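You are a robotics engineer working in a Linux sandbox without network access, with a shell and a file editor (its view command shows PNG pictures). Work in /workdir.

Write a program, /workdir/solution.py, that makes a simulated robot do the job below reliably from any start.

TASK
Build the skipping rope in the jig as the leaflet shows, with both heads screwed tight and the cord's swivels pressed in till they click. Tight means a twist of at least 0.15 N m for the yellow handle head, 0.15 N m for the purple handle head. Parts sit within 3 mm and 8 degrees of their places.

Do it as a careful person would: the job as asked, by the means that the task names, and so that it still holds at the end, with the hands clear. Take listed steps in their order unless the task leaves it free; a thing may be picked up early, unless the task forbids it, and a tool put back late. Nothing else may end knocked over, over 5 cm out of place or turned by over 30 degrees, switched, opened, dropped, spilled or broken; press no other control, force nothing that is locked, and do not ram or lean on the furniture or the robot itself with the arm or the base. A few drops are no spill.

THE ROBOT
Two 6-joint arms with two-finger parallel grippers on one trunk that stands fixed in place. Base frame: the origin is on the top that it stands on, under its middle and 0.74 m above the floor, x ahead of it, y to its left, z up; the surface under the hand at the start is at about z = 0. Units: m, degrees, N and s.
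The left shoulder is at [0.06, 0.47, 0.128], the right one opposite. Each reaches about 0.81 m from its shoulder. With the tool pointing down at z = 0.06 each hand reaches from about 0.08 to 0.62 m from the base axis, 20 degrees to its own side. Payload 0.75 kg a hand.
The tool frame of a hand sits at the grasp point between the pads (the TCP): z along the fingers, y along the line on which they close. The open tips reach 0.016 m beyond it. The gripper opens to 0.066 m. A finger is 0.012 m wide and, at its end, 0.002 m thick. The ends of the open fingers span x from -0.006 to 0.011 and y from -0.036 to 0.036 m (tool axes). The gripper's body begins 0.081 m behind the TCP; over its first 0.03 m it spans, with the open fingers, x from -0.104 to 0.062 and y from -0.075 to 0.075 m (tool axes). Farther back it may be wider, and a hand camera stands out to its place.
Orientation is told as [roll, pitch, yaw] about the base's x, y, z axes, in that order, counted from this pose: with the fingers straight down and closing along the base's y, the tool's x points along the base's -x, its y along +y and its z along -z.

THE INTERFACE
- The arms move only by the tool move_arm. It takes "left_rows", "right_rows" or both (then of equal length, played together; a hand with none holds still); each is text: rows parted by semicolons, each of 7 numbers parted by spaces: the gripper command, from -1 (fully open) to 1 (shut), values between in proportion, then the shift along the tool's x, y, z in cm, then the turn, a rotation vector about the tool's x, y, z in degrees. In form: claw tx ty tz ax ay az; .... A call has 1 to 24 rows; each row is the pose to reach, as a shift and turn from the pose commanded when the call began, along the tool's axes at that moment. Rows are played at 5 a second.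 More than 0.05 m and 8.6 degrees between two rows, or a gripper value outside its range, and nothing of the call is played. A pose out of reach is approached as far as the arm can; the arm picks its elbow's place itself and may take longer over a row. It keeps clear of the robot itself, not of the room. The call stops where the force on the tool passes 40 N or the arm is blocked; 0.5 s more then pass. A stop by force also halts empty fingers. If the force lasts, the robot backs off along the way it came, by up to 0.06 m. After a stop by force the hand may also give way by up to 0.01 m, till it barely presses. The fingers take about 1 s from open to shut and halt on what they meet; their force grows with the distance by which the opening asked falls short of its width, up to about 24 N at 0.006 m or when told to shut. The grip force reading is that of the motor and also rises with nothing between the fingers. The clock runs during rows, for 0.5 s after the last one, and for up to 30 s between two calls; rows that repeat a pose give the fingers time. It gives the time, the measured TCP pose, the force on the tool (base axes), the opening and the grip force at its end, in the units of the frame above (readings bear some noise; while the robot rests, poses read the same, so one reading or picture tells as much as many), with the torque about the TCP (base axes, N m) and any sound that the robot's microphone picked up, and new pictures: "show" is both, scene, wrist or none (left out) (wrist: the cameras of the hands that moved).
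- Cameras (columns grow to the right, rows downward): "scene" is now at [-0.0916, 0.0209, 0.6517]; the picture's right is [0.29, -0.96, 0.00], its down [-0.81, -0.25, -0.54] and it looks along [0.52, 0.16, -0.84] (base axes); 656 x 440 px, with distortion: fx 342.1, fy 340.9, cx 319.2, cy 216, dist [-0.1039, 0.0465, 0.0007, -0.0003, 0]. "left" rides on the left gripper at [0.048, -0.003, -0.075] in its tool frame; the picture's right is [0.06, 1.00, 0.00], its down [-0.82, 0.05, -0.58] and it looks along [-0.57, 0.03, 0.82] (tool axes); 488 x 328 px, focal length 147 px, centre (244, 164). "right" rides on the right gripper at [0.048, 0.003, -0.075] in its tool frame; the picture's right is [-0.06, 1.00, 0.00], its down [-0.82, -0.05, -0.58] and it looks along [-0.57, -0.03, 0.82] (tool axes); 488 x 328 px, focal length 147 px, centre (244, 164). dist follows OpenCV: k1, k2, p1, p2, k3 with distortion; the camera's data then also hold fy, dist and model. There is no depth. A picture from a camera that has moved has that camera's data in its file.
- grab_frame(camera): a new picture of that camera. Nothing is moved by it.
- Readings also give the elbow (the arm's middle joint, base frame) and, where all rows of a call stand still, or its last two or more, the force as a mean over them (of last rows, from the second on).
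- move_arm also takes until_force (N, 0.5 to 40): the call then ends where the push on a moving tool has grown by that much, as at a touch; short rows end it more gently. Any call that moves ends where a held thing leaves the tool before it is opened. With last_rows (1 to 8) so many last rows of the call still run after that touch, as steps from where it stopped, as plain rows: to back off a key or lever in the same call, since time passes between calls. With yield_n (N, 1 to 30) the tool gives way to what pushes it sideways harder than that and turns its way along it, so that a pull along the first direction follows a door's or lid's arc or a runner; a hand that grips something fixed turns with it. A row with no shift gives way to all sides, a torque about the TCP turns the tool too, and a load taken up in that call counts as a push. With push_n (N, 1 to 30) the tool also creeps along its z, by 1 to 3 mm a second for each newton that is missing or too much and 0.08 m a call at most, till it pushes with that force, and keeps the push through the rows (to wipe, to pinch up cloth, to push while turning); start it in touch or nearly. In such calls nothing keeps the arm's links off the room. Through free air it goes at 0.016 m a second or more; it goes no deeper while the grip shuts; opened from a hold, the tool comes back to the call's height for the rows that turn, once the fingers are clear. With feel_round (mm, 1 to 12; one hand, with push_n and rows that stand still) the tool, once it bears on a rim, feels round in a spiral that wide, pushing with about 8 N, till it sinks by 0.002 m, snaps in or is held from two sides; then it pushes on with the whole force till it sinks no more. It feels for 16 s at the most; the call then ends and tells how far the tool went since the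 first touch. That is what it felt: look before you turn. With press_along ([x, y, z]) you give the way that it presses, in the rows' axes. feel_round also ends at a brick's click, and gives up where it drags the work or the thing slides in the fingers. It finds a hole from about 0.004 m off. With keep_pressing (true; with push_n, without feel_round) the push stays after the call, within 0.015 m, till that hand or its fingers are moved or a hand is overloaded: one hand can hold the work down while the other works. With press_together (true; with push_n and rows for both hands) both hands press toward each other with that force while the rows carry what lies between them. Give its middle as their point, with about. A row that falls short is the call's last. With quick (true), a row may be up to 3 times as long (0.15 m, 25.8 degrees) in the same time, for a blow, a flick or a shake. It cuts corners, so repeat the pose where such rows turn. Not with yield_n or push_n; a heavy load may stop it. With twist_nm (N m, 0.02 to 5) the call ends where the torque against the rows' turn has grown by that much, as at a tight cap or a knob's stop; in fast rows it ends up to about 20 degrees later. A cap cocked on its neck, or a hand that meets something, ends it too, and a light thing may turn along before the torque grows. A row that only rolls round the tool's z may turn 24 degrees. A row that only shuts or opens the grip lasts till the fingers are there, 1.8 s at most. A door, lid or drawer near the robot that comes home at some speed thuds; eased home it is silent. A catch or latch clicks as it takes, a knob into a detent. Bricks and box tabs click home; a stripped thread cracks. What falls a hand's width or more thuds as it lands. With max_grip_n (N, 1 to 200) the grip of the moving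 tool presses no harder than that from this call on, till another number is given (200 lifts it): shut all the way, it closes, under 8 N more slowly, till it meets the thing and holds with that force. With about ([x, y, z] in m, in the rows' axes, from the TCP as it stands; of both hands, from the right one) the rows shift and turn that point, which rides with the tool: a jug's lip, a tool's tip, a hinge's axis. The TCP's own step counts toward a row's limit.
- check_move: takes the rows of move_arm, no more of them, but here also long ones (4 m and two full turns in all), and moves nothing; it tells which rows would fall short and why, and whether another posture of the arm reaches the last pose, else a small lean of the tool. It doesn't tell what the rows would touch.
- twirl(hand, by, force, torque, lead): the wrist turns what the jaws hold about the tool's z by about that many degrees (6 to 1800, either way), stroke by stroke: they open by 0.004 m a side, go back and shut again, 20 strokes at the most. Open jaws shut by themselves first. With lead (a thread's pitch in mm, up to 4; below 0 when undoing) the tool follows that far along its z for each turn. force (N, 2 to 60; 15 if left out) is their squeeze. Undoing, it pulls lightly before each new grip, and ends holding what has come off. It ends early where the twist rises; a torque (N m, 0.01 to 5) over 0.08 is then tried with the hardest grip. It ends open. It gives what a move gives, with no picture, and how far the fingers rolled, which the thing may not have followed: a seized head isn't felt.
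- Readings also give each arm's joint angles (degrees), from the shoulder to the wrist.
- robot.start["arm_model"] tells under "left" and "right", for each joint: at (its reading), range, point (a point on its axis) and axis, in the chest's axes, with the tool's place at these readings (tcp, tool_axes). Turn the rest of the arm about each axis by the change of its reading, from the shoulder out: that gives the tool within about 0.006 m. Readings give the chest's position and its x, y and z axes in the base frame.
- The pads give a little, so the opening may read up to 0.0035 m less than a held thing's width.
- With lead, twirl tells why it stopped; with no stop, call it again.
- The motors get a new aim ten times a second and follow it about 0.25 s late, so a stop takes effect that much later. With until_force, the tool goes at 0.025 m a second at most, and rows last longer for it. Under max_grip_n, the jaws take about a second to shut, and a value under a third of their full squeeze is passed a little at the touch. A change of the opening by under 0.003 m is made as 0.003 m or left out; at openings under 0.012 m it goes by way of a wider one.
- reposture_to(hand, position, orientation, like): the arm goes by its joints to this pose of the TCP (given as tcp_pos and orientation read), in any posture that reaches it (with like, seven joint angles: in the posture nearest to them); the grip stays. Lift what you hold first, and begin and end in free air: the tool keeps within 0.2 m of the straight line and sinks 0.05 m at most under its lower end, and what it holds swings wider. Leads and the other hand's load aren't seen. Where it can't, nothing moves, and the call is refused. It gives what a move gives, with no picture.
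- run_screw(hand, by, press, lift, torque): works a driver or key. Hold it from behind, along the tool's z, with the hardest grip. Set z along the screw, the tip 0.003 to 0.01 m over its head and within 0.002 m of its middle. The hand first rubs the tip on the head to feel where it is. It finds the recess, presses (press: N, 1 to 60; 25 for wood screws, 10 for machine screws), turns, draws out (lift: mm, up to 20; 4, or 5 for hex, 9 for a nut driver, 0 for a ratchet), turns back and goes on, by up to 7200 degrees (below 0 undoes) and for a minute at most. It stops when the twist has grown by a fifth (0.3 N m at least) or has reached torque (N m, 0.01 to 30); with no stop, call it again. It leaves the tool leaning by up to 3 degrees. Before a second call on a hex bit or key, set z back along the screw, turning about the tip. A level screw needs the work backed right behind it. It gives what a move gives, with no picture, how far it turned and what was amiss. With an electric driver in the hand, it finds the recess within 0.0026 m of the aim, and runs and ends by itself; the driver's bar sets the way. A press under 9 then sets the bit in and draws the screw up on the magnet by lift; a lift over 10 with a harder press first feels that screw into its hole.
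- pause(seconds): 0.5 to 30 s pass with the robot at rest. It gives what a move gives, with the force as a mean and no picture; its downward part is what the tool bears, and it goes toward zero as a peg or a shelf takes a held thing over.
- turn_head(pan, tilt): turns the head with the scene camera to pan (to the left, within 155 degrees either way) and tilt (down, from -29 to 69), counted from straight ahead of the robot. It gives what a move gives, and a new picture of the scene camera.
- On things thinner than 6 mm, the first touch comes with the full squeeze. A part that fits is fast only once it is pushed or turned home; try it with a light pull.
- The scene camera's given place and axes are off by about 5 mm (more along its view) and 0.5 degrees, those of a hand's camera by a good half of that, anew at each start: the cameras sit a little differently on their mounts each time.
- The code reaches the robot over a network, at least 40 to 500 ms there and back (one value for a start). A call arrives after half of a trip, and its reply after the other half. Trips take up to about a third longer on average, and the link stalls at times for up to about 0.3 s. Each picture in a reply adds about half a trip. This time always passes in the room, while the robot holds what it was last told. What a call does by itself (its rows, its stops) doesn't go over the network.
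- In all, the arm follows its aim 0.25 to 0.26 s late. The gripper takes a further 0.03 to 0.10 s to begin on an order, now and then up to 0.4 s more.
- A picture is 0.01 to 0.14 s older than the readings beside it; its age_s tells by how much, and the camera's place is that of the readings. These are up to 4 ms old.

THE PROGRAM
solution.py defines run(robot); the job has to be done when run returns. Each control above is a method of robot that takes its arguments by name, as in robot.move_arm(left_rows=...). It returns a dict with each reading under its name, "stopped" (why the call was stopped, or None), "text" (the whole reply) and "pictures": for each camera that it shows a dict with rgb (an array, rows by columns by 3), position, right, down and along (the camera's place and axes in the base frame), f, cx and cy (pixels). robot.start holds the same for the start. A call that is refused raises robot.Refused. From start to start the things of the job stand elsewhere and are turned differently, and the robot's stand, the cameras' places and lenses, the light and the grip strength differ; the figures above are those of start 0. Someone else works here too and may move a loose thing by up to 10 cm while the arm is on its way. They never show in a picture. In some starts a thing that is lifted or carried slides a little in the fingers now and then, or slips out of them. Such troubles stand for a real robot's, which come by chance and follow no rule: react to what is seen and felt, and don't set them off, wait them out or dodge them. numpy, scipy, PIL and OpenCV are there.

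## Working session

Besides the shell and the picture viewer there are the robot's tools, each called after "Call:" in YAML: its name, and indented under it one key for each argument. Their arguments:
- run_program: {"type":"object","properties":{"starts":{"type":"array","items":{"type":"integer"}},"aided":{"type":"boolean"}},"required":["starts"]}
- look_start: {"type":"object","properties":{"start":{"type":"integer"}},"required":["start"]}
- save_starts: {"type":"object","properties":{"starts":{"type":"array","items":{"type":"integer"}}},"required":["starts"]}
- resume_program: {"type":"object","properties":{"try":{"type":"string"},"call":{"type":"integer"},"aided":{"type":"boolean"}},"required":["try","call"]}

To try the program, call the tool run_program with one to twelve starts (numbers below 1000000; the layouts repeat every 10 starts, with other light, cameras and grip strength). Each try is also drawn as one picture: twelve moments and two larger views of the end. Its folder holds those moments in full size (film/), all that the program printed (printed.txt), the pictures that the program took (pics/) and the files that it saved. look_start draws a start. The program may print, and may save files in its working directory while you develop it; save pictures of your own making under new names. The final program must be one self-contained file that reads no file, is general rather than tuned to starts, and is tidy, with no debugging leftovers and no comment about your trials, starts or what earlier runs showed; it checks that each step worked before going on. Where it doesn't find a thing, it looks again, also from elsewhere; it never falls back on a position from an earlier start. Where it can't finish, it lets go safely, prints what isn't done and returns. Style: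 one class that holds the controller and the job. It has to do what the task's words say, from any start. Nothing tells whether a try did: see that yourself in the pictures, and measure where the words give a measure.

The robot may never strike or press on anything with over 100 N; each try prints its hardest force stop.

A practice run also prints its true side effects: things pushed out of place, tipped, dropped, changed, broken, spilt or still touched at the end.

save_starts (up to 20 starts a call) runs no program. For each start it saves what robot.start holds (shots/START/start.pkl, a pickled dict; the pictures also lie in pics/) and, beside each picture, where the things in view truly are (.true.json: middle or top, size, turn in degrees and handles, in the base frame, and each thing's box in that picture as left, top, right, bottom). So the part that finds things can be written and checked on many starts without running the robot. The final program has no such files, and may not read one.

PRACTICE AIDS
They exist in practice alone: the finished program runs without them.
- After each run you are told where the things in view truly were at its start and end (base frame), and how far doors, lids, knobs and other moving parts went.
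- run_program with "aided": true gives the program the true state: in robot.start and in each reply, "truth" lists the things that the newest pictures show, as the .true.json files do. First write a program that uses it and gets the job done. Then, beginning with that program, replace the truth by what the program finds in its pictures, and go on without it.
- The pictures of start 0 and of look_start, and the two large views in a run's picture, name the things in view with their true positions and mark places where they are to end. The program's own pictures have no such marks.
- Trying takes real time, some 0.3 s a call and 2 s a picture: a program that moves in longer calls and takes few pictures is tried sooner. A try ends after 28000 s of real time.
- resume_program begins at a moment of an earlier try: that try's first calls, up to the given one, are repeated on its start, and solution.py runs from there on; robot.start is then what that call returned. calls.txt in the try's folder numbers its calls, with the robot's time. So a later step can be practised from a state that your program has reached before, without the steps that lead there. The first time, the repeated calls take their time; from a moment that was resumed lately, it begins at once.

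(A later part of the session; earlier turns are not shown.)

```bash
cd /workdir && cat src/a_head.py
```

```text
"""Builds the skipping rope in its jig, in the order of the leaflet.

One Kalman estimate holds the errors of both arms and of the cameras together
with the poses of all things. Each picture refines it by fitting the outlines of
the things' known shapes, and all moves are planned in the frame so corrected.
Lengths are in metres and angles in radians; a pose is a 4 x 4 matrix.
"""
import itertools
from types import SimpleNamespace as Record

import cv2
import numpy as np
from scipy.spatial import KDTree
from scipy.spatial.transform import Rotation

MM = 0.001
DEG = np.pi / 180
UP = np.array([0.0, 0.0, 1.0])
JOINTS = [0, 1, 3, 4, 5, 6]     # the real ones among the seven that are reported
FRICTION = np.array([0.18, 0.55, 0.42, 0.25, 0.22, 0.25]) * DEG     # how far each joint trails its aim
BENT = 14 * DEG         # the least bend of the elbow and of the wrist
OPEN = 66 * MM
WIDER = 14 * MM         # how much farther the jaws open for a part that may lie askew
STROKE = 160 * DEG      # how far the wrist rolls to either side when screwing
LIFT = 25 * MM          # how far a part is first lifted straight up
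TWIST = 0.28            # N m at the wrist: the 0.15 asked for, the joint's friction, and some to spare
HOVER = 6 * MM          # how high over its place a part is lined up
LOW = 15 * MM           # the height at which pictures are searched for parts
STAND_OFF = 55 * MM     # from where a hand takes its last look at a part
NEATLY_HELD, ROUGHLY_HELD = [1, 1.5, 0.5, 1, 0.5, 0], [1.5, 1.5, 1.5, 3, 3, 3]      # doubts, in mm and degrees


# ------------------------------------------------------------------ geometry

def turn(vector):
    """The rotation matrix of a rotation vector."""
    return cv2.Rodrigues(np.array(vector, float))[0]


def pose(position=(0, 0, 0), rotation=np.eye(3)):
    frame = np.eye(4)
    frame[:3, :3], frame[:3, 3] = rotation, position
    return frame


def apply(frame, points):
    return np.asarray(points) @ frame[:3, :3].T + frame[:3, 3]


def gap(first, second):
    """The shift and the rotation vector that lead from one pose to another."""
    rotation = Rotation.from_matrix(second[:3, :3] @ first[:3, :3].T)
    return np.r_[second[:3, 3] - first[:3, 3], rotation.as_rotvec()]


def moved(frame, step):
    """A pose after a step of the kind that gap returns."""
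    return pose(frame[:3, 3] + step[:3], turn(step[3:6]) @ frame[:3, :3])


def raised(frame, height):
    return pose(height * UP) @ frame


def standing(position, heading=0.0):
    return pose(position, turn(heading * UP))


def spun(degrees):
    return standing((0, 0, 0), degrees * DEG)


def pointing(position, heading, lean=0.0):
    """A tool pose with the fingers down, or leaning out towards the heading."""
    return pose(position, turn(heading * UP) @ turn([0, -lean, 0]) @ np.diag([-1.0, 1.0, -1.0]))


def bearing(vector):
    return np.arctan2(vector[1], vector[0])


def in_line(eye, spot, height):
    """The point at a height on the line of sight to a spot."""
    return eye + (spot - eye) * (height - eye[2]) / (spot - eye)[2]


def is_lying(frame):
    return abs(frame[2, 2]) < 0.7


def wrapped(angle, period=2 * np.pi):
    return (angle + period / 2) % period - period / 2


def ramped(values):
    """The lowest sequence that stays above the given one and changes by 15 mm a step at most."""
    steps = np.arange(len(values))
    return (values - 15 * MM * np.abs(steps - steps[:, None])).max(1)


def length(vectors):
    return np.linalg.norm(vectors, axis=-1)


# -------------------------------------------------------------------- shapes

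def lathe(*profile):
    """Points of a round solid, from (radius, height) pairs in mm."""
    angles = np.linspace(0, 2 * np.pi, 48, endpoint=False)
    return np.array([[r * np.cos(a), r * np.sin(a), z] for r, z in profile for a in angles]) * MM


def block(xs, ys, zs):
    """Corners of a box, from its extents in mm."""
    return np.array(list(itertools.product(xs, ys, zs))) * MM


# A shape is a list of convex pieces, each with the tone by which its outline is found:
# "own" is the thing's colour, "any" takes whatever contrast there is, and "bore" is one end of a through hole.
SHAPES = {
    "jig": [(block((-85, 85), (-34.9, 34.9), (25.9,)), "any"),
            (block((-63.2, -32.8), (-30.2, -19.8), (26,)), "yellow"),
            (block((32.8, 63.2), (-30.2, -19.8), (26,)), "purple"),
            (block((-85, 85), (-35, 35), (0, 26)), None), (block((-103, 103), (-12, 12), (0, 6)), None)],
    "rack": [(block((-120.2, 110.2), (-30.1, 30.1), (0, 20.2)), "wood")],
    "core": [(lathe((15, 20), (15, 24)), "own"),
             (lathe((7.7, 24), (7.7, 124.8)), "own"),
             (lathe((6.6, 124.8), (6.6, 136.2), (5.6, 137)), "own"),
             (block((-11, 11), (-11, 11), (0, 20)), "own")],
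    "ring": [(lathe((13.6, 0), (15, 1.5), (15, 15.5), (13.7, 17)), "own"),
             (lathe((8.7, 0.7)), "bore"), (lathe((8.7, 16.3)), "bore")],
    "counter": [(lathe((16.4, 0), (16.9, 1), (16.9, 33), (16.4, 34)), "own"), (lathe((8.7, 33.1)), "any")],
    "head": [(lathe((15.7, 0), (15.5, 34.9), (11.8, 38)), "own"), (lathe((3.3, 36.7)), "any")],
    "swivel": [(lathe((7.5, 9), (8.45, 10.5), (8.45, 25.3), (5.3, 30)), "own"),
               (lathe((2.8, 7), (2.8, 11.5), (1.5, 13.2))[:, [0, 2, 1]] + 26 * MM * UP, "own"),
               (lathe((2.5, 0), (2.5, 9)), None)],
}
HEIGHT = {"jig": 26 * MM, "rack": 20 * MM, "core": 137 * MM, "ring": 17 * MM, "counter": 34 * MM,
          "head": 38 * MM, "swivel": 30 * MM}
POCKET = {"yellow": np.array([-48, 0, 7.8]) * MM, "purple": np.array([48, 0, 7.8]) * MM}
RACK_SLOTS = {("core", "purple"): (-90, 0, 4), ("core", "yellow"): (-30, 0, 4),
              ("swivel", "yellow"): (30, 0, 11), ("swivel", "purple"): (90, 0, 11)}
FLANGE, HEAD_SEAT = 24 * MM, 126.3 * MM     # heights on a core
SWIVEL_SEAT = 29 * MM                       # height of the pin's tip in a head
WAIST = 19 * MM * UP                        # the middle of a head, and of a swivel's body

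# The leaflet's steps 3 to 8: (handle, part, colour of the part).
STACKING = [("yellow", "ring", "purple"), ("purple", "ring", "yellow"),
            ("yellow", "ring", "yellow"), ("purple", "ring", "purple"),
            ("yellow", "ring", "purple"), ("purple", "ring", "yellow"),
            ("yellow", "ring", "yellow"), ("purple", "ring", "purple"),
            ("yellow", "counter", "white"), ("purple", "ring", "yellow"),
            ("purple", "ring", "purple")]

# How parts are taken: at which height, how far the grasp point stays short of it, the jaws' width and force,
# the tool's leans and headings on the part in degrees, and how exactly the part has to be aimed at its place.
ALL_ROUND = range(0, 360, 10)
GRIPS = {
    "core": Record(height=97 * MM, short=0, width=44 * MM, force=200,
                   leans=(32, 40), headings=ALL_ROUND, aim=0.9 * MM),
    "ring": Record(height=8.5 * MM, short=10 * MM, width=44 * MM, force=5,
                   leans=(0, -12, 12, -24), headings=ALL_ROUND, aim=1.2 * MM),
    "counter": Record(height=17 * MM, short=4 * MM, width=48 * MM, force=200,
                      leans=(0, -12, 12, -24), headings=ALL_ROUND, aim=1.1 * MM),
    "head": Record(height=19 * MM, short=4 * MM, width=46 * MM, force=200,
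                   leans=(0,), headings=ALL_ROUND, aim=0.8 * MM),
    "swivel": Record(height=22 * MM, short=10 * MM, width=30 * MM, force=200,
                     leans=(20, 30, 40, 48, 55), headings=range(42, 139, 8), aim=0.6 * MM),
}

# How a part feels for its place: mm ahead of the hand, which its camera judges worst, mm aside, and degrees of turn.
GROPING = [(0, 0, 0), (0, 0, 4), (0, 0, -4), (1.2, 0, 0), (0, 0, 0), (-1.2, 0, 0), (0, 0, 9), (0, 0, -9), (2.4, 0, 0),
           (3.6, 0, 0), (0, 1.2, 0), (0, -1.2, 0), (-2.4, 0, 0), (4.8, 0, 0), (-3.6, 0, 0)]

# The fixtures from above: (tone, heights, middle, half sizes, corner radius, wall), in mm.
FOOTPRINTS = {
    "jig": [("yellow", (26,), (-48, -25), (15, 5), 0, 9), ("purple", (26,), (48, -25), (15, 5), 0, 9)],
    "rack": [("wood", (2, 19), (-5, 0), (115, 30), 0, 12), ("purple", (26,), (-90, 0), (0, 0), 15, 15)],
}
TABLE = np.stack(np.meshgrid(np.arange(-40, 720, 2), np.arange(-500, 820, 2), [0], indexing="ij"), -1)[:, :, 0] * MM
TONES = {"yellow": -0.45, "purple": -0.3, "wood": -0.35, "dark": 0.3, "white": -0.15, "any": -0.1}  # with edge offsets

FINGER = np.array([[7.8, 3.47, 16], [17.71, 21.7, -30], [-2.61, 0.84, 15], [-21.85, 5.92, -40]]) * MM
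KNUCKLE = np.vstack([block((-24, 25), (6, 46), (-42, -62)), FINGER[[1, 3]]])
PALM = block((-45, 35), (-75, 75), (-78, -200))
JAW = np.vstack([block(np.linspace(-6 - 0.32 * back, 9 + 0.36 * back, 3 + back // 14),
                       np.linspace(0, 3 + 0.5 * back, 2 + back // 20), (16 - back,)) for back in range(0, 60, 7)])
GRIPPER = np.vstack([block(range(-32, 33, 8), range(-80, 81, 8), (-73, -100)),      # rail
                     block(range(34, 67, 8), range(-12, 13, 8), (-71, -92)),        # camera
                     block(range(-116, -35, 8), range(-28, 29, 8), (-93, -140)),    # housing
                     block(range(-40, 41, 20), range(-40, 41, 20), (-135, -215))])  # wrist


# ------------------------------------------------------------------ pictures

def tone_of(colours, tone):
    """How much white-balanced colours have of a tone, from 0 to 1."""
    red, green, blue = np.moveaxis(colours, -1, 0)
    level = np.maximum(np.maximum(red, green), blue) + 20
    if tone == "yellow":
        amount = (np.minimum(green, red) - blue) / level * 2 - 0.2
    elif tone == "purple":
        amount = (np.minimum(1.15 * red, blue) - green) / level / 0.3
    elif tone == "wood":
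        amount = (red - blue) / level / 0.3
    elif tone == "white":
        warmth, greenness = (red - blue) / level, (green - (red + blue) / 2) / level
        amount = np.min([10 * warmth + 1.25, 3 - 10 * warmth, 2.5 - 35 * np.abs(greenness), (level - 75) / 30], 0)
    else:
        amount = (150 - level) / 70
    return np.clip(amount, 0, 1)


def sample(image, pixels, method=cv2.INTER_LINEAR):
    """The image's values at a two-dimensional array of pixel positions."""
    return cv2.remap(image, pixels.astype(np.float32), None, method, borderMode=cv2.BORDER_REPLICATE)


def project(view, points):
    """Pixels of points that are given in the camera's own frame."""
    flat = points[..., :2] / np.maximum(points[..., 2:], MM)
    x, y = flat[..., 0], flat[..., 1]
    k1, k2, p1, p2, k3 = view.distortion
    r2 = np.minimum(x * x + y * y, 4)
    skew = np.stack([2 * p1 * x * y + p2 * (r2 + 2 * x * x), p1 * (r2 + 2 * y * y) + 2 * p2 * x * y], -1)
    return (flat * (1 + r2 * (k1 + r2 * (k2 + r2 * k3)))[..., None] + skew) * view.focal + view.centre


def in_picture(view, pixels):
    return np.all((pixels > 4) & (pixels < np.array(view.image.shape[1::-1]) - 5), axis=-1)


def trace(view, points):
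    """The outline of a convex piece in the camera's frame: evenly spaced points with their normals."""
    pixels = project(view, points)
    order = cv2.convexHull(pixels.astype(np.float32), returnPoints=False)[:, 0]
    corners, starts, ends = pixels[order], points[order], points[np.roll(order, -1)]
    sides = np.roll(corners, -1, 0) - corners
    spans = length(sides) + 1e-9
    normals = sides[:, ::-1] * [1, -1] / spans[:, None]
    walked = np.r_[0, np.cumsum(spans)]
    stops = np.linspace(0, walked[-1], int(np.clip(walked[-1] / 2, 12, 160)), endpoint=False)
    side = np.searchsorted(walked, stops, "right") - 1
    share = (stops - walked[side]) / spans[side]
    share = share * starts[side, 2] / (share * starts[side, 2] + (1 - share) * ends[side, 2])
    spots = starts[side] + share[:, None] * (ends - starts)[side]
    return Record(spots=spots, pixels=project(view, spots), normals=normals[side], depth=length(points).mean(),
                  walls=np.c_[normals, -(normals * corners).sum(1)], corners=corners,
                  low=corners.min(0), high=corners.max(0))


def prism(points, top=None, taper=0.0):
    """The upright prism around some points: its walls and its top."""
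    corners = cv2.convexHull(np.float32(points[:, :2]))[:, 0]
    sides = np.roll(corners, -1, 0) - corners
    corners, sides = corners[length(sides) > MM / 2], sides[length(sides) > MM / 2]
    normals = sides[:, ::-1] * [1, -1] / length(sides)[:, None]
    walls = np.c_[normals, np.full(len(sides), taper), -(normals * corners).sum(1)]
    return Record(walls=walls, corners=np.pad(corners, [(0, 0), (0, 1)]), top=top or points[:, 2].max())


def outside(shape, points):
    """How far points lie beyond the walls of an outline or a prism."""
    return (points @ shape.walls[:, :-1].T + shape.walls[:, -1]).max(-1)


def paint(mask, pixels, value):
    """Fills the convex hull of some pixel positions."""
    cv2.fillConvexPoly(mask, cv2.convexHull(np.int32(np.clip(pixels, -4000, 4000) * 16)), value, shift=4)


def disc(radius):
    return cv2.getStructuringElement(cv2.MORPH_ELLIPSE, (2 * radius + 1, 2 * radius + 1))


def sum_over(image, mask):
    return cv2.filter2D(np.float32(image), -1, np.float32(mask), borderType=cv2.BORDER_CONSTANT)


def mean_over(image, mask):
    return sum_over(image, mask / mask.sum())


def find_edges(image, outline, reach):
    """For each point of an outline: how far out the edge lies, in pixels, and whether there is one."""
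    offsets = np.arange(-reach - 3, reach + 3.01, 0.25)
    strips = sample(image, outline.pixels[:, None] + outline.normals[:, None] * offsets[:, None], cv2.INTER_CUBIC)
    plain = outline.tone in ("any", "white")
    levels = strips / 70 if plain else tone_of(strips, outline.tone)
    at = np.arange(12, len(offsets) - 12)
    contrast = levels[:, at - 3] + levels[:, at - 6] - levels[:, at + 3] - levels[:, at + 6]
    if plain:
        contrast = length(contrast)
    best = at[contrast.argmax(1)]
    window = np.arange(len(best))[:, None], best[:, None] + np.arange(-9, 10)

    def halfway(values):
        rise = (values - values[:, :1]) / (values[:, -1:] - values[:, :1] + 1e-6)
        return offsets[best + 9] + 0.125 - np.clip(2 * rise - 0.5, 0, 1).sum(1) / 4

    colours = strips[window]
    edges = halfway((colours * (colours[:, -2] - colours[:, 1])[:, None]).sum(2))
    if outline.tone in POCKET:
        edges = (edges + halfway(levels[window])) / 2
    return edges, (contrast.max(1) > 0.65) & (best > at[0]) & (best < at[-1])
```

```bash
cd /workdir && sed -n 1,300p src/b_est.py
```

```text
class RopeBuilder:
    """The controller of both arms, the estimate of the scene, and the job."""

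    def __init__(self, robot):
        self.robot, self.fallen = robot, False
        self.state, self.covariance = np.zeros(0), np.zeros((0, 0))
        self.shake = self.reserve(6)
        self.things, self.furniture = [], [prism(lathe((35, 650)))]
        self.overview = self.new_camera("scene", None, [4 * MM, 4 * MM, 7 * MM] + [0.5 * DEG] * 3)
        self.left, self.right = self.hands = [self.new_hand(side) for side in ("left", "right")]
        self.jig, self.rack = self.new_thing("jig"), self.new_thing("rack")
        self.cores, self.heads, self.swivels = ({colour: self.new_thing(kind, colour) for colour in POCKET}
                                                for kind in ("core", "head", "swivel"))
        for _, kind, colour in STACKING:
            self.new_thing(kind, colour)
        self.take_readings(robot.start)
        for hand in self.hands:
            hand.aim = hand.joints.copy()

    def new_camera(self, name, hand, doubt):
        camera = Record(name=name, kind="camera", parent=hand, slot=self.reserve(6), rest=None,
                        edge_bias=self.reserve(len(TONES)), balance=None)
        self.forget(camera.slot, doubt)
        self.forget(camera.edge_bias, 0.2)
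        self.state[camera.edge_bias] = list(TONES.values())
        return camera

    def new_hand(self, side):
        start = self.robot.start
        model, chest = start["arm_model"][side], np.array(start["chest position"])
        axes = np.array(model["axis"])[JOINTS]
        tool = pose(model["tcp"] + chest, Rotation.from_matrix(np.transpose(model["tool_axes"])).as_matrix())
        hand = Record(name=side, kind="hand", parent=None, slot=self.reserve(9), rest=tool, jaws=OPEN,
                      pivots=np.array(model["point"])[JOINTS] + chest, axes=axes / length(axes)[:, None],
                      rest_joints=np.radians(model["at"])[JOINTS], limits=np.radians(model["range"])[JOINTS])
        self.forget(hand.slot, [0.7 * DEG] * 3 + [2.5 * DEG] * 3 + [5 * MM] * 3)
        hand.camera = self.new_camera(side, hand, [2 * MM] * 3 + [0.3 * DEG] * 3)
        hand.camera.rest = np.linalg.inv(self.reported_tool(hand, start)) @ self.reported_camera(start["pictures"][side])
        return hand

    # -------------------------------------------------------------- kinematics

    @staticmethod
    def forward(hand, joints):
        """The tool's pose at these joint angles, and the pivots and axes of the joints."""
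        frame, pivots, axes = np.eye(4), [], []
        for pivot, axis, angle in zip(hand.pivots, hand.axes, joints - hand.rest_joints):
            pivots.append(apply(frame, pivot))
            axes.append(frame[:3, :3] @ axis)
            rotation = turn(axis * angle)
            frame = frame @ pose(pivot - rotation @ pivot, rotation)
        return frame @ hand.rest, np.array(pivots), np.array(axes)

    def inverse(self, hand, goal, joints):
        """The joint angles near the given ones that reach a pose, or None."""
        for _ in range(25):
            tool, pivots, axes = self.forward(hand, joints)
            error = gap(tool, goal)
            if np.abs(error).max() < 1e-5:
                return joints
            jacobian = np.c_[np.cross(axes, tool[:3, 3] - pivots), axes]
            step = np.linalg.solve(jacobian @ jacobian.T + 1e-7 * np.eye(6), jacobian @ error)
            joints = joints + step * min(1, 0.4 / np.abs(step).max())
        return None

    def joints_for(self, hand, goal, near):
        """The readings at which the tool truly is at the goal, or None."""
        offsets, shift = np.split(self.state[hand.slot], [6])
        joints = self.inverse(hand, pose(-shift) @ goal, near + offsets)
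        return None if joints is None else joints - offsets

    @staticmethod
    def reported_tool(hand, reply):
        rotation = Rotation.from_euler("xyz", reply[hand.name + "_orientation"], degrees=True).as_matrix()
        return pose(reply[hand.name + "_tcp_pos"], rotation) @ pointing((0, 0, 0), 0)

    @staticmethod
    def reported_camera(picture):
        axes = np.transpose([picture["right"], picture["down"], picture["along"]])
        return pose(picture["position"], Rotation.from_matrix(axes).as_matrix())

    def refine_joints(self, hand, tool):
        """Poses are reported more finely than joint angles."""
        joints = self.inverse(hand, tool, hand.joints)
        if joints is not None and np.abs(joints - hand.joints).max() < 2 * DEG:
            hand.joints = joints

    def take_readings(self, reply):
        for hand in self.hands:
            hand.joints = np.radians(reply[hand.name + "_joint angles"])[JOINTS]
            self.refine_joints(hand, self.reported_tool(hand, reply))
            hand.opening = reply[hand.name + "_gripper_width"]
            hand.force, hand.moment = np.array(reply[hand.name + "_ft_force"]), np.array(reply[hand.name + "_moment"])
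        return reply

    # ---------------------------------------------------------------- estimate

    def reserve(self, size):
        self.state = np.r_[self.state, np.zeros(size)]
        self.covariance = np.pad(self.covariance, (0, size))
        return np.arange(len(self.state) - size, len(self.state))

    def forget(self, slot, doubt):
        self.state[slot] = self.covariance[slot] = self.covariance[:, slot] = 0
        self.loosen(slot, doubt)

    def loosen(self, slot, doubt):
        self.covariance[slot, slot] += np.square(doubt)

    def loosen_along(self, slot, doubt):
        self.covariance[np.ix_(slot, slot)] += np.outer(doubt, doubt)

    def new_thing(self, kind, colour=""):
        thing = Record(name=f"{colour} {kind}".strip(), kind=kind, colour=colour, slot=self.reserve(6),
                       found=False, upset=False, clicked=False, parent=None, support=0.0, shown=0.0)
        self.things.append(thing)
        return thing

    def known(self):
        return [thing for thing in self.things if thing.found]

    def attach(self, thing, parent, rest, doubt):
        """Puts a thing at a pose in its parent's frame; doubt is in mm and degrees along that frame's axes."""
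        thing.found, thing.parent, thing.rest = True, parent, rest
        self.forget(thing.slot, np.multiply(doubt, [MM] * 3 + [DEG] * 3))

    def set_loose(self, thing, place):
        """Notes roughly where a part rests; one that lies may be propped up on something."""
        doubt = [6, 6, 5, 6, 6, 8] if is_lying(place) else [6, 6, 0, 0, 0, 8 * (thing.kind == "core")]
        self.attach(thing, None, place, doubt)
        thing.upset |= is_lying(place)

    def lose(self, thing):
        """Notes that a part is gone, and that things may have fallen over."""
        thing.found, thing.parent = False, None
        thing.upset = self.fallen = True

    def jolt_rack(self, thing):
        """Allows for the rack, which stands loose, having shifted while one of its parts was handled."""
        if (thing.kind, thing.colour) in RACK_SLOTS:
            self.loosen(self.rack.slot[[0, 1, 5]], [2.5 * MM, 2.5 * MM, DEG])

    def hand_over(self, thing, parent, doubt):
        """Gives a thing another parent and leaves it where it is."""
        self.attach(thing, parent, np.linalg.inv(self.where(parent)) @ self.where(thing), doubt)

    def local(self, node, change=0):
        """A node's pose in its parent's frame."""
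        values = self.state[node.slot] + change
        if node.kind == "hand":
            return pose(values[6:]) @ self.forward(node, node.joints + values[:6])[0]
        if node.kind == "camera":
            return node.rest @ moved(np.eye(4), values + self.state[self.shake])
        return moved(node.rest, values)

    def where(self, node):
        """The estimated pose of a thing, a hand or a camera."""
        if node is None:
            return np.eye(4)
        return self.where(node.parent) @ self.local(node)

    def sway(self, node):
        """How a node moves with each entry of the state: shift at the origin and rotation, 6 x n."""
        if node is None:
            return np.zeros((6, len(self.state)))
        sway, parent = self.sway(node.parent), self.where(node.parent)
        back = np.linalg.inv(parent @ self.local(node))
        for index, nudge in zip(node.slot, 1e-6 * np.eye(len(node.slot))):
            change = parent @ self.local(node, nudge) @ back
            sway[:, index] = 1e6 * change[[0, 1, 2, 2, 0, 1], [3, 3, 3, 1, 2, 0]]
        if node.kind == "camera":
            sway[:, self.shake] = sway[:, node.slot]
        return sway

    # ------------------------------------------------------------------ vision

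    def snap(self, camera):
        """Takes a picture, balanced in colour on the table."""
        picture = self.robot.grab_frame(camera=camera.name)["pictures"][camera.name]
        if camera.parent:
            self.refine_joints(camera.parent, self.reported_camera(picture) @ np.linalg.inv(camera.rest))
        else:
            camera.rest = self.reported_camera(picture)
        self.forget(self.shake, [0.15 * MM] * 3 + [0.05 * DEG] * 3)
        view = Record(camera=camera, image=picture["rgb"].astype(np.float32),
                      focal=np.array([picture["f"], picture.get("fy", picture["f"])]),
                      centre=np.array([picture["cx"], picture["cy"]]) - 0.5, distortion=picture.get("dist", np.zeros(5)))
        if camera.balance is None:
            table = block(range(150, 520, 10), range(-300, 600, 10), (0,))
            pixels = project(view, apply(np.linalg.inv(self.where(camera)), table))
            colours = sample(view.image, pixels[None, in_picture(view, pixels)])[0]
            colours = colours[colours[:, 1] > 80]
            camera.balance = np.float32([0.895, 1, 1.08] / np.median(colours / colours[:, 1:2], axis=0))
        view.image *= camera.balance
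        return view

    def pieces(self):
        """Every convex piece in the scene: its owner, its points in the owner's frame, and its tone."""
        for thing in self.known():
            for points, tone in SHAPES[thing.kind]:
                if thing.kind == "ring" and thing.parent and thing.parent.kind == "hand":
                    across = self.local(thing)[1, :3]
                    points = points + np.outer(points @ across, across) * (thing.parent.opening / (29 * MM) - 1)
                yield thing, points, thing.colour if tone == "own" else tone
        for hand in self.hands:
            for mirror in ([1, 1, 1], [1, -1, 1]):
                yield hand, (FINGER + [0, hand.opening / 2, 0]) * mirror, "dark"
                yield hand, (KNUCKLE + [0, hand.opening / 2, 0]) * mirror, None
            yield hand, PALM, None
            tool, pivots, _ = self.forward(hand, hand.joints)
            for link in ([1, 2], [2, 4]):
                ends = apply(np.linalg.inv(tool), pivots[link])
                yield hand, (ends[:, None] + block(*[(-28, 28)] * 3)).reshape(-1, 3), None

    def traces(self, view):
        """The whole outline of every piece in front of the camera."""
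        back, places, traced = np.linalg.inv(self.where(view.camera)), {}, []
        for owner, points, tone in self.pieces():
            if id(owner) not in places:
                places[id(owner)] = back @ self.where(owner)
            points = apply(places[id(owner)], points)
            if points[:, 2].min() > 15 * MM:
                outline = trace(view, points)
                outline.owner, outline.tone, outline.place = owner, tone, places[id(owner)]
                traced.append(outline)
        return traced

    @staticmethod
    def hides(other, outline):
        """Whether one piece may cover another's edge, or blend with it."""
        first, second = other.owner, outline.owner
        if other is outline or np.any(other.low > outline.high + 2) or np.any(other.high < outline.low - 2):
            return False
        if other.tone == outline.tone and outline.tone in POCKET:
            return not (first.kind == second.kind == "ring" and first.parent and first.parent is second.parent)
        if first is second or first.kind in FOOTPRINTS:
            return False
        if second.parent is first and second.kind in ("ring", "counter"):
            return other.depth < outline.depth + 30 * MM and np.ptp(other.spots, axis=0).max() > 40 * MM
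        return second.kind in FOOTPRINTS or other.depth < outline.depth or other.tone == second.colour

    def visible(self, view, outline, traced):
        """Which points of an outline the picture should show as a clean edge."""
        owner, holder = outline.owner, outline.owner.parent
        clear = in_picture(view, outline.pixels)
        if outline.tone is None or not clear.any():
            return clear & False
        heights = apply(np.linalg.inv(outline.place), outline.spots)[:, 2]
        if owner.kind == "hand":
            return clear & (np.abs(heights + 7 * MM) < 20 * MM) & (owner is view.camera.parent and owner.jaws > 40 * MM)
        if holder and holder.kind in FOOTPRINTS:
            clear &= heights + owner.rest[2, 3] > HEIGHT[holder.kind] - MM
        for other in traced:
            if other.tone == "bore":
                if outline.tone == "bore" and other.owner is owner and other is not outline:
                    clear &= (outside(other, outline.pixels) < -4) & (not holder or holder.kind == "hand")
            elif self.hides(other, outline):
                clear &= outside(other, outline.pixels) > 2
        return clear

    def outlines(self, view):
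        """The edges that the picture should show, with how their pixels depend on the state."""
        eye, eye_sway, traced = self.where(view.camera), self.sway(view.camera), self.traces(view)
        sways, shown = {}, []
        for outline in traced:
            owner, clear = outline.owner, self.visible(view, outline, traced)
            if clear.sum() < 5:
                continue
            if id(owner) not in sways:
                sways[id(owner)] = self.sway(owner) - eye_sway
            spots, pixels, normals = outline.spots[clear], outline.pixels[clear], outline.normals[clear]
            slope = np.stack([(project(view, spots + 1e-6 * axis) - pixels) * 1e6 for axis in eye[:3, :3]], -1)
            lever = np.concatenate([slope, np.cross(apply(eye, spots)[:, None], slope)], -1)
            tone, normals = (owner.colour, -normals) if outline.tone == "bore" else (outline.tone, normals)
            shown.append(Record(owner=owner, tone=tone, pixels=pixels, normals=normals, lever=lever,
                                sway=sways[id(owner)], whole=len(clear) * (outline.tone != "bore"),
                                scale=view.focal[0] / outline.depth))
        return shown

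    def align(self, view):
        """Finds a rough fit among random draws from the estimate, where the doubt is too wide for edges."""
        outlines = [o for o in self.outlines(view) if o.tone not in ("any", "dark")]
        if not outlines:
            return
        values, vectors = np.linalg.eigh(self.covariance)
        root = vectors * np.sqrt(np.maximum(values, 0))
        drift = np.concatenate([o.lever[::3] @ (o.sway @ root) for o in outlines])
        if np.percentile(np.sqrt(np.square(drift).sum((1, 2))), 97) < 1.5:
            return
        modes = np.linalg.svd(drift.reshape(-1, len(root)), full_matrices=False)[2][:6].T
        pixels, normals = (np.concatenate([getattr(o, key)[::3] for o in outlines]) for key in ("pixels", "normals"))
        tones = np.concatenate([[o.tone] * len(o.pixels[::3]) for o in outlines])
        best, random = np.zeros(6), np.random.default_rng(0)
        for spread, blur in ((1.3, 3.0), (0.5, 2.5), (0.25, 2.0), (0.12, 1.5), (0.06, 1.0)):
            draws = best + spread * np.r_[np.zeros((1, 6)), random.standard_normal((1200, 6))]
            trial = pixels + np.moveaxis(drift @ modes @ draws.T, -1, 0)
            scores = -0.15 * np.square(draws).sum(1)
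            for tone in set(tones):
                level, mine = cv2.GaussianBlur(tone_of(view.image, tone), (0, 0), blur), tones == tone
                step = 1.3 * blur * normals[mine]
```

```bash
cd /workdir && sed -n 300,600p src/b_est.py
```

```text
                step = 1.3 * blur * normals[mine]
                scores += (sample(level, trial[:, mine] - step) - sample(level, trial[:, mine] + step)).sum(1)
            best = draws[scores.argmax()]
        self.state = self.state + root @ modes @ best

    def fit(self, view):
        """Updates the estimate from a picture, and notes for each thing how much of it shows and agrees."""
        prior, unit = self.state.copy(), np.eye(len(self.state))
        self.align(view)
        for reach in (5.0, 3.0, 2.0, 1.5):
            information, pull, counts = 0 * unit, 0 * prior, {}
            for outline in self.outlines(view):
                bias = view.camera.edge_bias[list(TONES).index(outline.tone)]
                outline.pixels = outline.pixels + self.state[bias] * outline.normals
                edges, found = find_edges(view.image, outline, reach)
                tally = [np.sum(found & (np.abs(edges) < 1)), len(found), outline.whole]
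                counts[id(outline.owner)] = counts.get(id(outline.owner), 0) + np.array(tally)
                if found.mean() < 0.4:
                    continue
                noise = 0.25 * reach
                weights = found / (noise ** 2 + edges ** 2)
                # The points of one outline share small errors, from the picture and from the shape's model.
                upright = outline.normals[:, 1:] ** [0, 1, 2]
                shared = np.c_[0.13 * outline.normals, np.full(len(edges), 0.13), 0.15 * MM * outline.scale * upright]
                weighted = shared * weights[:, None]
                weights = np.diag(weights) - weighted @ np.linalg.solve(np.eye(6) + shared.T @ weighted, weighted.T)
                lever = np.c_[np.einsum("pi,pij->pj", outline.normals, outline.lever), np.ones(len(edges))]
                sway = np.vstack([outline.sway, unit[bias]])
                information += sway.T @ (lever.T @ weights @ lever) @ sway
                pull += sway.T @ (lever.T @ weights @ edges)
            covariance = np.linalg.solve(unit + self.covariance @ information, self.covariance)
            self.state = prior + covariance @ (pull + information @ (self.state - prior))
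        self.covariance = (covariance + covariance.T) / 2
        for thing in self.things:
            agreeing, clear, whole = counts.get(id(thing), (0, 0, 1))
            thing.support, thing.shown = agreeing / max(clear, 1), clear / max(whole, 1)
        return view

    def look(self, camera):
        """Takes a picture and fits it; loose parts that are not where they were are sought in it."""
        view = self.snap(camera)
        for hand in self.hands:
            self.loosen(hand.slot[:6], 0.006 * DEG)
        before = self.state.copy(), self.covariance.copy()
        self.fit(view)
        held = camera.parent and self.held(camera.parent)
        for enough, aside in ((0.75, 0.7 * MM), (0.42, 3 * MM)):
            if held and held.support < enough:
                before = self.allow_for_slide(view, held, before, aside)
        for thing in self.known():
            if self.is_loose(thing) and thing.shown > 0.6 and thing.support < 0.45:
                distance = length(gap(self.where(camera), self.where(thing))[:3])
                thing.found = view.focal[0] * 30 * MM / distance < 16
        finds = self.recognise(view)
        if finds:
            self.state, self.covariance = before
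            for thing, place in finds:
                self.set_loose(thing, place)
            self.fit(view)
        return view

    def allow_for_slide(self, view, thing, before, aside):
        """Fits again as if a held part had slid down or aside; returns the prior that agrees better."""
        support = thing.support
        self.state, self.covariance = before[0].copy(), before[1].copy()
        self.loosen(thing.slot[:5], [aside, 0.3 * MM, aside, 0.5 * DEG, 2 * DEG])
        self.loosen_along(thing.slot[:3], 5 * MM * self.where(thing.parent)[2, :3])
        loosened = self.state.copy(), self.covariance.copy()
        self.fit(view)
        if thing.support > support + 0.15:
            return loosened
        self.state, self.covariance = before
        self.fit(view)
        return before

    def try_poses(self, view, thing, places):
        """Fits a picture with a loose or held part at each of some poses, and keeps the first that agrees best."""
        before, results = (self.state, self.covariance), []
        for place in places:
            self.state, self.covariance = before[0].copy(), before[1].copy()
            if thing.parent:
                self.attach(thing, thing.parent, place, ROUGHLY_HELD)
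            else:
                self.set_loose(thing, place)
            self.tell_ends(self.fit(view), thing)
            results.append((thing.support, thing.shown, thing.rest, self.state, self.covariance))
        thing.support, thing.shown, thing.rest, self.state, self.covariance = max(results, key=lambda result: result[0])

    def other(self, hand):
        return self.right if hand is self.left else self.left

    def held(self, hand):
        return next((thing for thing in self.things if thing.parent is hand), None)

    @staticmethod
    def is_loose(thing):
        return thing.parent is None and thing.kind in GRIPS

    # ------------------------------------------------------------------ search

    def from_above(self, view, image, height):
        """A picture as it would look from straight above if all that it shows were at one height."""
        points = apply(np.linalg.inv(self.where(view.camera)), TABLE + height * UP)
        pixels = project(view, points)
        return sample(np.float32(image), pixels) * (in_picture(view, pixels) & (points[..., 2] > MM))

    def find_fixture(self, view, fixture):
        """Looks for the jig or the rack by its footprint."""
        footprint = FOOTPRINTS[fixture.kind]
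        layers = [np.min([self.from_above(view, tone_of(view.image, tone), z * MM) for z in heights], 0)
                  for tone, heights, *_ in footprint]
        around = np.stack(np.meshgrid(*[np.arange(-136, 137, 2)] * 2, indexing="ij"), -1)
        best = 0.4
        for heading in np.arange(-180, 180, 3) * DEG:
            scores = 1
            for layer, (_, _, middle, half, radius, wall) in zip(layers, footprint):
                beyond = np.abs(around @ turn(heading * UP)[:2, :2] - middle) - half
                out = length(np.maximum(beyond, 0)) + np.minimum(beyond.max(-1), 0) - radius
                inner, outer = (out < -1) & (out > -wall), (out > 2) & (out < 7)
                scores = scores * np.sqrt(np.maximum(sum_over(layer, inner / inner.sum() - outer / outer.sum()), 0))
            if scores.max() > best:
                best, spot = scores.max(), TABLE.reshape(-1, 3)[scores.argmax()]
                self.attach(fixture, None, standing(spot, heading), [10, 10, 0, 0, 0, 3])

    def boards(self, view, free):
        """The leaflets: large white things, which lean back from where they meet the table."""
        white, yellow, purple = (self.from_above(view, tone_of(view.image, tone) * free, 0) > 0.5
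                                 for tone in ("white", "yellow", "purple"))
        printed = np.uint8(mean_over(white | yellow | purple, disc(4)) > 0.5)
        large = cv2.morphologyEx(printed, cv2.MORPH_OPEN, np.ones((33, 33)))
        count, labels = cv2.connectedComponents(large)
        return [prism(TABLE[labels == label], top=0.3, taper=0.25)
                for label in range(1, count) if white[labels == label].mean() > 0.5]

    @staticmethod
    def attitudes(kind):
        """The ways in which a part can stand, and those in which it can lie, with its middle over the origin."""
        radius = 12 * MM if kind == "core" else SHAPES[kind][0][0][:, 0].max()
        lying = pose(radius * UP, turn([0, (94 if kind == "core" else 90) * DEG, 0])) @ pose(-HEIGHT[kind] / 2 * UP)
        headings = range(0, 180 if kind in ("ring", "counter") else 360, 6 if kind == "core" else 15)
        rolls = (0, 90, 180) if kind == "swivel" else (0,)
        return ([spun(heading) for heading in {"core": range(0, 90, 15), "swivel": ()}.get(kind, (0,))],
                [spun(heading) @ lying @ spun(roll) for heading in headings for roll in rolls])

    def floor_under(self, eye, spot):
        """The point on the table or on a fixture that a low part rests on, if it is seen in line with a spot."""
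        for fixture in (self.jig, self.rack):
            top = prism(apply(self.where(fixture), SHAPES[fixture.kind][0][0]))
            if outside(top, in_line(eye, spot, top.top + LOW)) < 0:
                return in_line(eye, spot, top.top + LOW) - LOW * UP
        return in_line(eye, spot, LOW) - LOW * UP

    def match(self, view, level, free, spot, kind, ways):
        """Compares the colour round a spot with a part's silhouettes: the best score, its floor point and attitude."""
        eye, size, middle = self.where(view.camera), 130 if kind == "core" else 48, HEIGHT[kind] / 2 * UP
        floor = self.floor_under(eye[:3, 3], spot)
        ray = floor + apply(ways[0], middle) - eye[:3, 3]
        facing = pose(eye[:3, 3], Rotation.align_vectors([ray], [UP])[0].as_matrix())
        rays = np.stack(np.meshgrid(*[np.arange(-size, size + 1) * MM] * 2, [length(ray)]), -1)[:, :, 0]
        pixels = project(view, apply(np.linalg.inv(eye) @ facing, rays))
        seen = sample(free, pixels) * in_picture(view, pixels)
        patch, results = sample(level, pixels) * seen, []
        for way in ways:
            place = np.linalg.inv(facing) @ pose(floor) @ way
            mask, bore = np.zeros(seen.shape, np.uint8), int(kind == "ring")
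            for points, tone in SHAPES[kind]:
                points, piece = apply(place, points), 0 * mask
                paint(piece, points[:, :2] / points[:, 2:] * length(ray) / MM + size, 1)
                mask, bore = mask | piece * (tone == "own"), bore * piece if tone == "bore" else bore
            blurred = cv2.GaussianBlur(np.float32(mask * (1 - bore)), (0, 0), length(ray) / view.focal[0] / MM + 0.5)
            around, scores = sum_over(patch ** 2, cv2.dilate(mask, disc(9))) + 1, 0
            for edge in (0.5, 0.7):     # blur makes some colours look smaller
                model = np.clip(0.5 + 2 * (blurred - edge), 0, 1)
                whole = around + sum_over(0.35 + 0.65 * seen, model ** 2)
                scores = np.maximum(scores, 2 * sum_over(patch, model) / whole)
            scores *= length(rays[..., :2]) < 0.45 * size * MM
            over = apply(way, middle)[2]
            sighted = in_line(eye[:3, 3], apply(facing, rays.reshape(-1, 3)[scores.argmax()]), floor[2] + over)
            results.append((scores.max(), sighted - over * UP, way))
        return max(results, key=lambda result: result[0])

    def guesses(self, view, level, free, spot, kind):
        """The best pose of a part that stands at a patch of colour, and of one that lies there, with their scores."""
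        eye = self.where(view.camera)[:3, 3]
        close = length(spot - eye) < 1.3 * MM * view.focal[0]
        may_lie = {"core": eye[2] > 0.26, "swivel": True}.get(kind, self.fallen and close)
        for ways, odds in zip(self.attitudes(kind), (1, 0.98 * may_lie)):
            if ways and odds:
                first = np.r_[in_line(eye, spot, apply(ways[0], HEIGHT[kind] / 2 * UP)[2])[:2], LOW]
                _, floor, way = self.match(view, level, free, first, kind, ways)
                score, floor, way = self.match(view, level, free, floor + LOW * UP, kind, [way])
                yield odds * score, pose(floor) @ way

    def unexplained(self, view, tones=None):
        """A mask of the picture without the known things; of the fixtures only pieces in these tones count."""
        taken = np.zeros(view.image.shape[:2], np.uint8)
        for outline in self.traces(view):
            if tones is None or outline.owner.kind not in FOOTPRINTS or outline.tone in tones:
                paint(taken, outline.corners, 1)
        return np.float32(1 - cv2.dilate(taken, disc(2)))

    def patches(self, view, colour):
        """How much each pixel has of a part's colour, and a mask of those that no known thing explains."""
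        level = cv2.medianBlur(tone_of(view.image, colour), 3)
        if colour == "yellow":      # of which the wood has a tinge
            level = np.where(self.unexplained(view, ["wood"]), level, np.maximum(2.5 * level - 1.5, 0))
        return level, self.unexplained(view, None if colour == "white" else [colour])

    def recognise(self, view):
        """Seeks the missing parts among the patches of colour that no known thing explains: [(part, pose)]."""
        missing = [thing for thing in self.things if thing.kind in GRIPS and not thing.found]
        if not missing:
            return []
        boards, eye, candidates = self.boards(view, self.unexplained(view)), self.where(view.camera), []
        for colour in sorted({thing.colour for thing in missing}):
            level, free = self.patches(view, colour)
            for board in boards:
                paint(free, project(view, apply(np.linalg.inv(eye), board.corners)), 0)
            density = mean_over(mean_over(self.from_above(view, level * free, LOW), disc(7)), disc(2))
            peaks = (density > 0.35) & (density == cv2.dilate(density, disc(12)))
            peaks &= length(TABLE - eye[:3, 3]) < view.focal[0] * 30 * MM / 9
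            for spot in TABLE[peaks & (density < 0.9999)] + LOW * UP:
                if all(outside(board, spot) > 0 for board in self.furniture):
                    for kind in sorted({thing.kind for thing in missing if thing.colour == colour}):
                        candidates += [(*guess, kind, colour) for guess in self.guesses(view, level, free, spot, kind)]
        finds, spots = [], []
        for score, place, kind, colour in sorted(candidates, key=lambda candidate: -candidate[0]):
            if score < 0.82:
                break
            spot = apply(place, HEIGHT[kind] / 2 * UP)
            takers = [thing for thing in missing if (thing.kind, thing.colour) == (kind, colour)]
            if takers and all(length(spot - other) > 24 * MM for other in spots):
                missing = [thing for thing in missing if thing is not takers[0]]
                finds.append((takers[0], place))
                spots.append(spot)
        return finds

    def reconsider(self, view, thing):
        """Settles from a close picture how a part that may have fallen rests."""
        places, thing.found = [self.where(thing)], False
        spot = in_line(self.where(view.camera)[:3, 3], apply(places[0], HEIGHT[thing.kind] / 2 * UP), LOW)
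        guesses = self.guesses(view, *self.patches(view, thing.colour), spot, thing.kind)
        places += [place for score, place in guesses if score > 0.8]
        rolls = (0, 90, 180, 270) if thing.kind == "swivel" else (0,)
        self.try_poses(view, thing, [place @ spun(roll) for place in places for roll in rolls])

    def colours(self, view, thing, points):
        """The picture's colours at a two-dimensional array of points on a thing."""
        place = np.linalg.inv(self.where(view.camera)) @ self.where(thing)
        return sample(view.image, project(view, apply(place, points)))

    def is_upside_down(self, view, head):
        """Whether a head shows its wide thread where its narrow bore was thought to be, or the reverse."""
        sight = apply(np.linalg.inv(self.where(head)), self.where(view.camera)[:3, 3]) - HEIGHT["head"] / 2 * UP
        end = 38 * (sight[2] > 0)
        inner, outer = np.median(self.colours(view, head, [lathe((5.2, end)), lathe((10.5, end))]).mean(-1), 1)
        return abs(sight[2]) > 0.55 * length(sight) and (inner < 0.78 * outer if end else inner > 0.88 * outer)

    def find_pin(self, view, swivel):
        """The rotation, in a lying swivel's own frame, that brings its pin to where it glints in the picture."""
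        rotations = np.outer(np.arange(-180, 180, 4) * DEG, self.where(swivel)[2, :3])
        pin = block((0,), (0,), range(1, 7)) - WAIST
        glints = np.median(self.colours(view, swivel, [WAIST + pin @ turn(-each) for each in rotations]).min(-1), 1)
        return rotations[glints.argmax()] * (glints.max() > 1.3 * np.percentile(glints, 88))

    def tell_ends(self, view, thing):
        """Turns the estimate of a fallen head or swivel round if the picture shows its ends elsewhere."""
        rotation = 0 * UP
        if thing.kind == "head" and thing.upset and self.is_upside_down(view, thing):
            rotation = np.array([0, np.pi, 0])
        if thing.kind == "swivel" and is_lying(self.where(thing)):
            rotation = self.find_pin(view, thing)
        if length(rotation) > 25 * DEG:
            turned = self.local(thing) @ pose(WAIST, turn(rotation)) @ pose(-WAIST)
            self.attach(thing, thing.parent, turned, [2, 2, 1] + [6 * (thing.kind == "swivel")] * 3)
            self.fit(view)

    def read_display(self, view, counter):
        """The heading in which one looks straight at the counter's dark display, or None if an edge of it is hidden."""
        place = self.where(counter)
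        angles = bearing(apply(np.linalg.inv(place), self.where(view.camera)[:3, 3])) + np.arange(-62, 63) * DEG
        wall = np.array([[[17 * np.cos(a), 17 * np.sin(a), z] for z in range(8, 27)] for a in angles]) * MM
        levels = np.percentile(self.colours(view, counter, wall).mean(-1), 30, axis=1)
        rises = np.convolve(np.log(levels + 5), np.sign(np.arange(7, -8, -1)) / 7, "valid")
        scores = np.maximum(-rises[:-42], 0) * np.maximum(rises[42:], 0)
        return bearing(place[:, 0]) + angles[28 + scores.argmax()] + np.pi if scores.max() > 0.2 ** 2 else None
```

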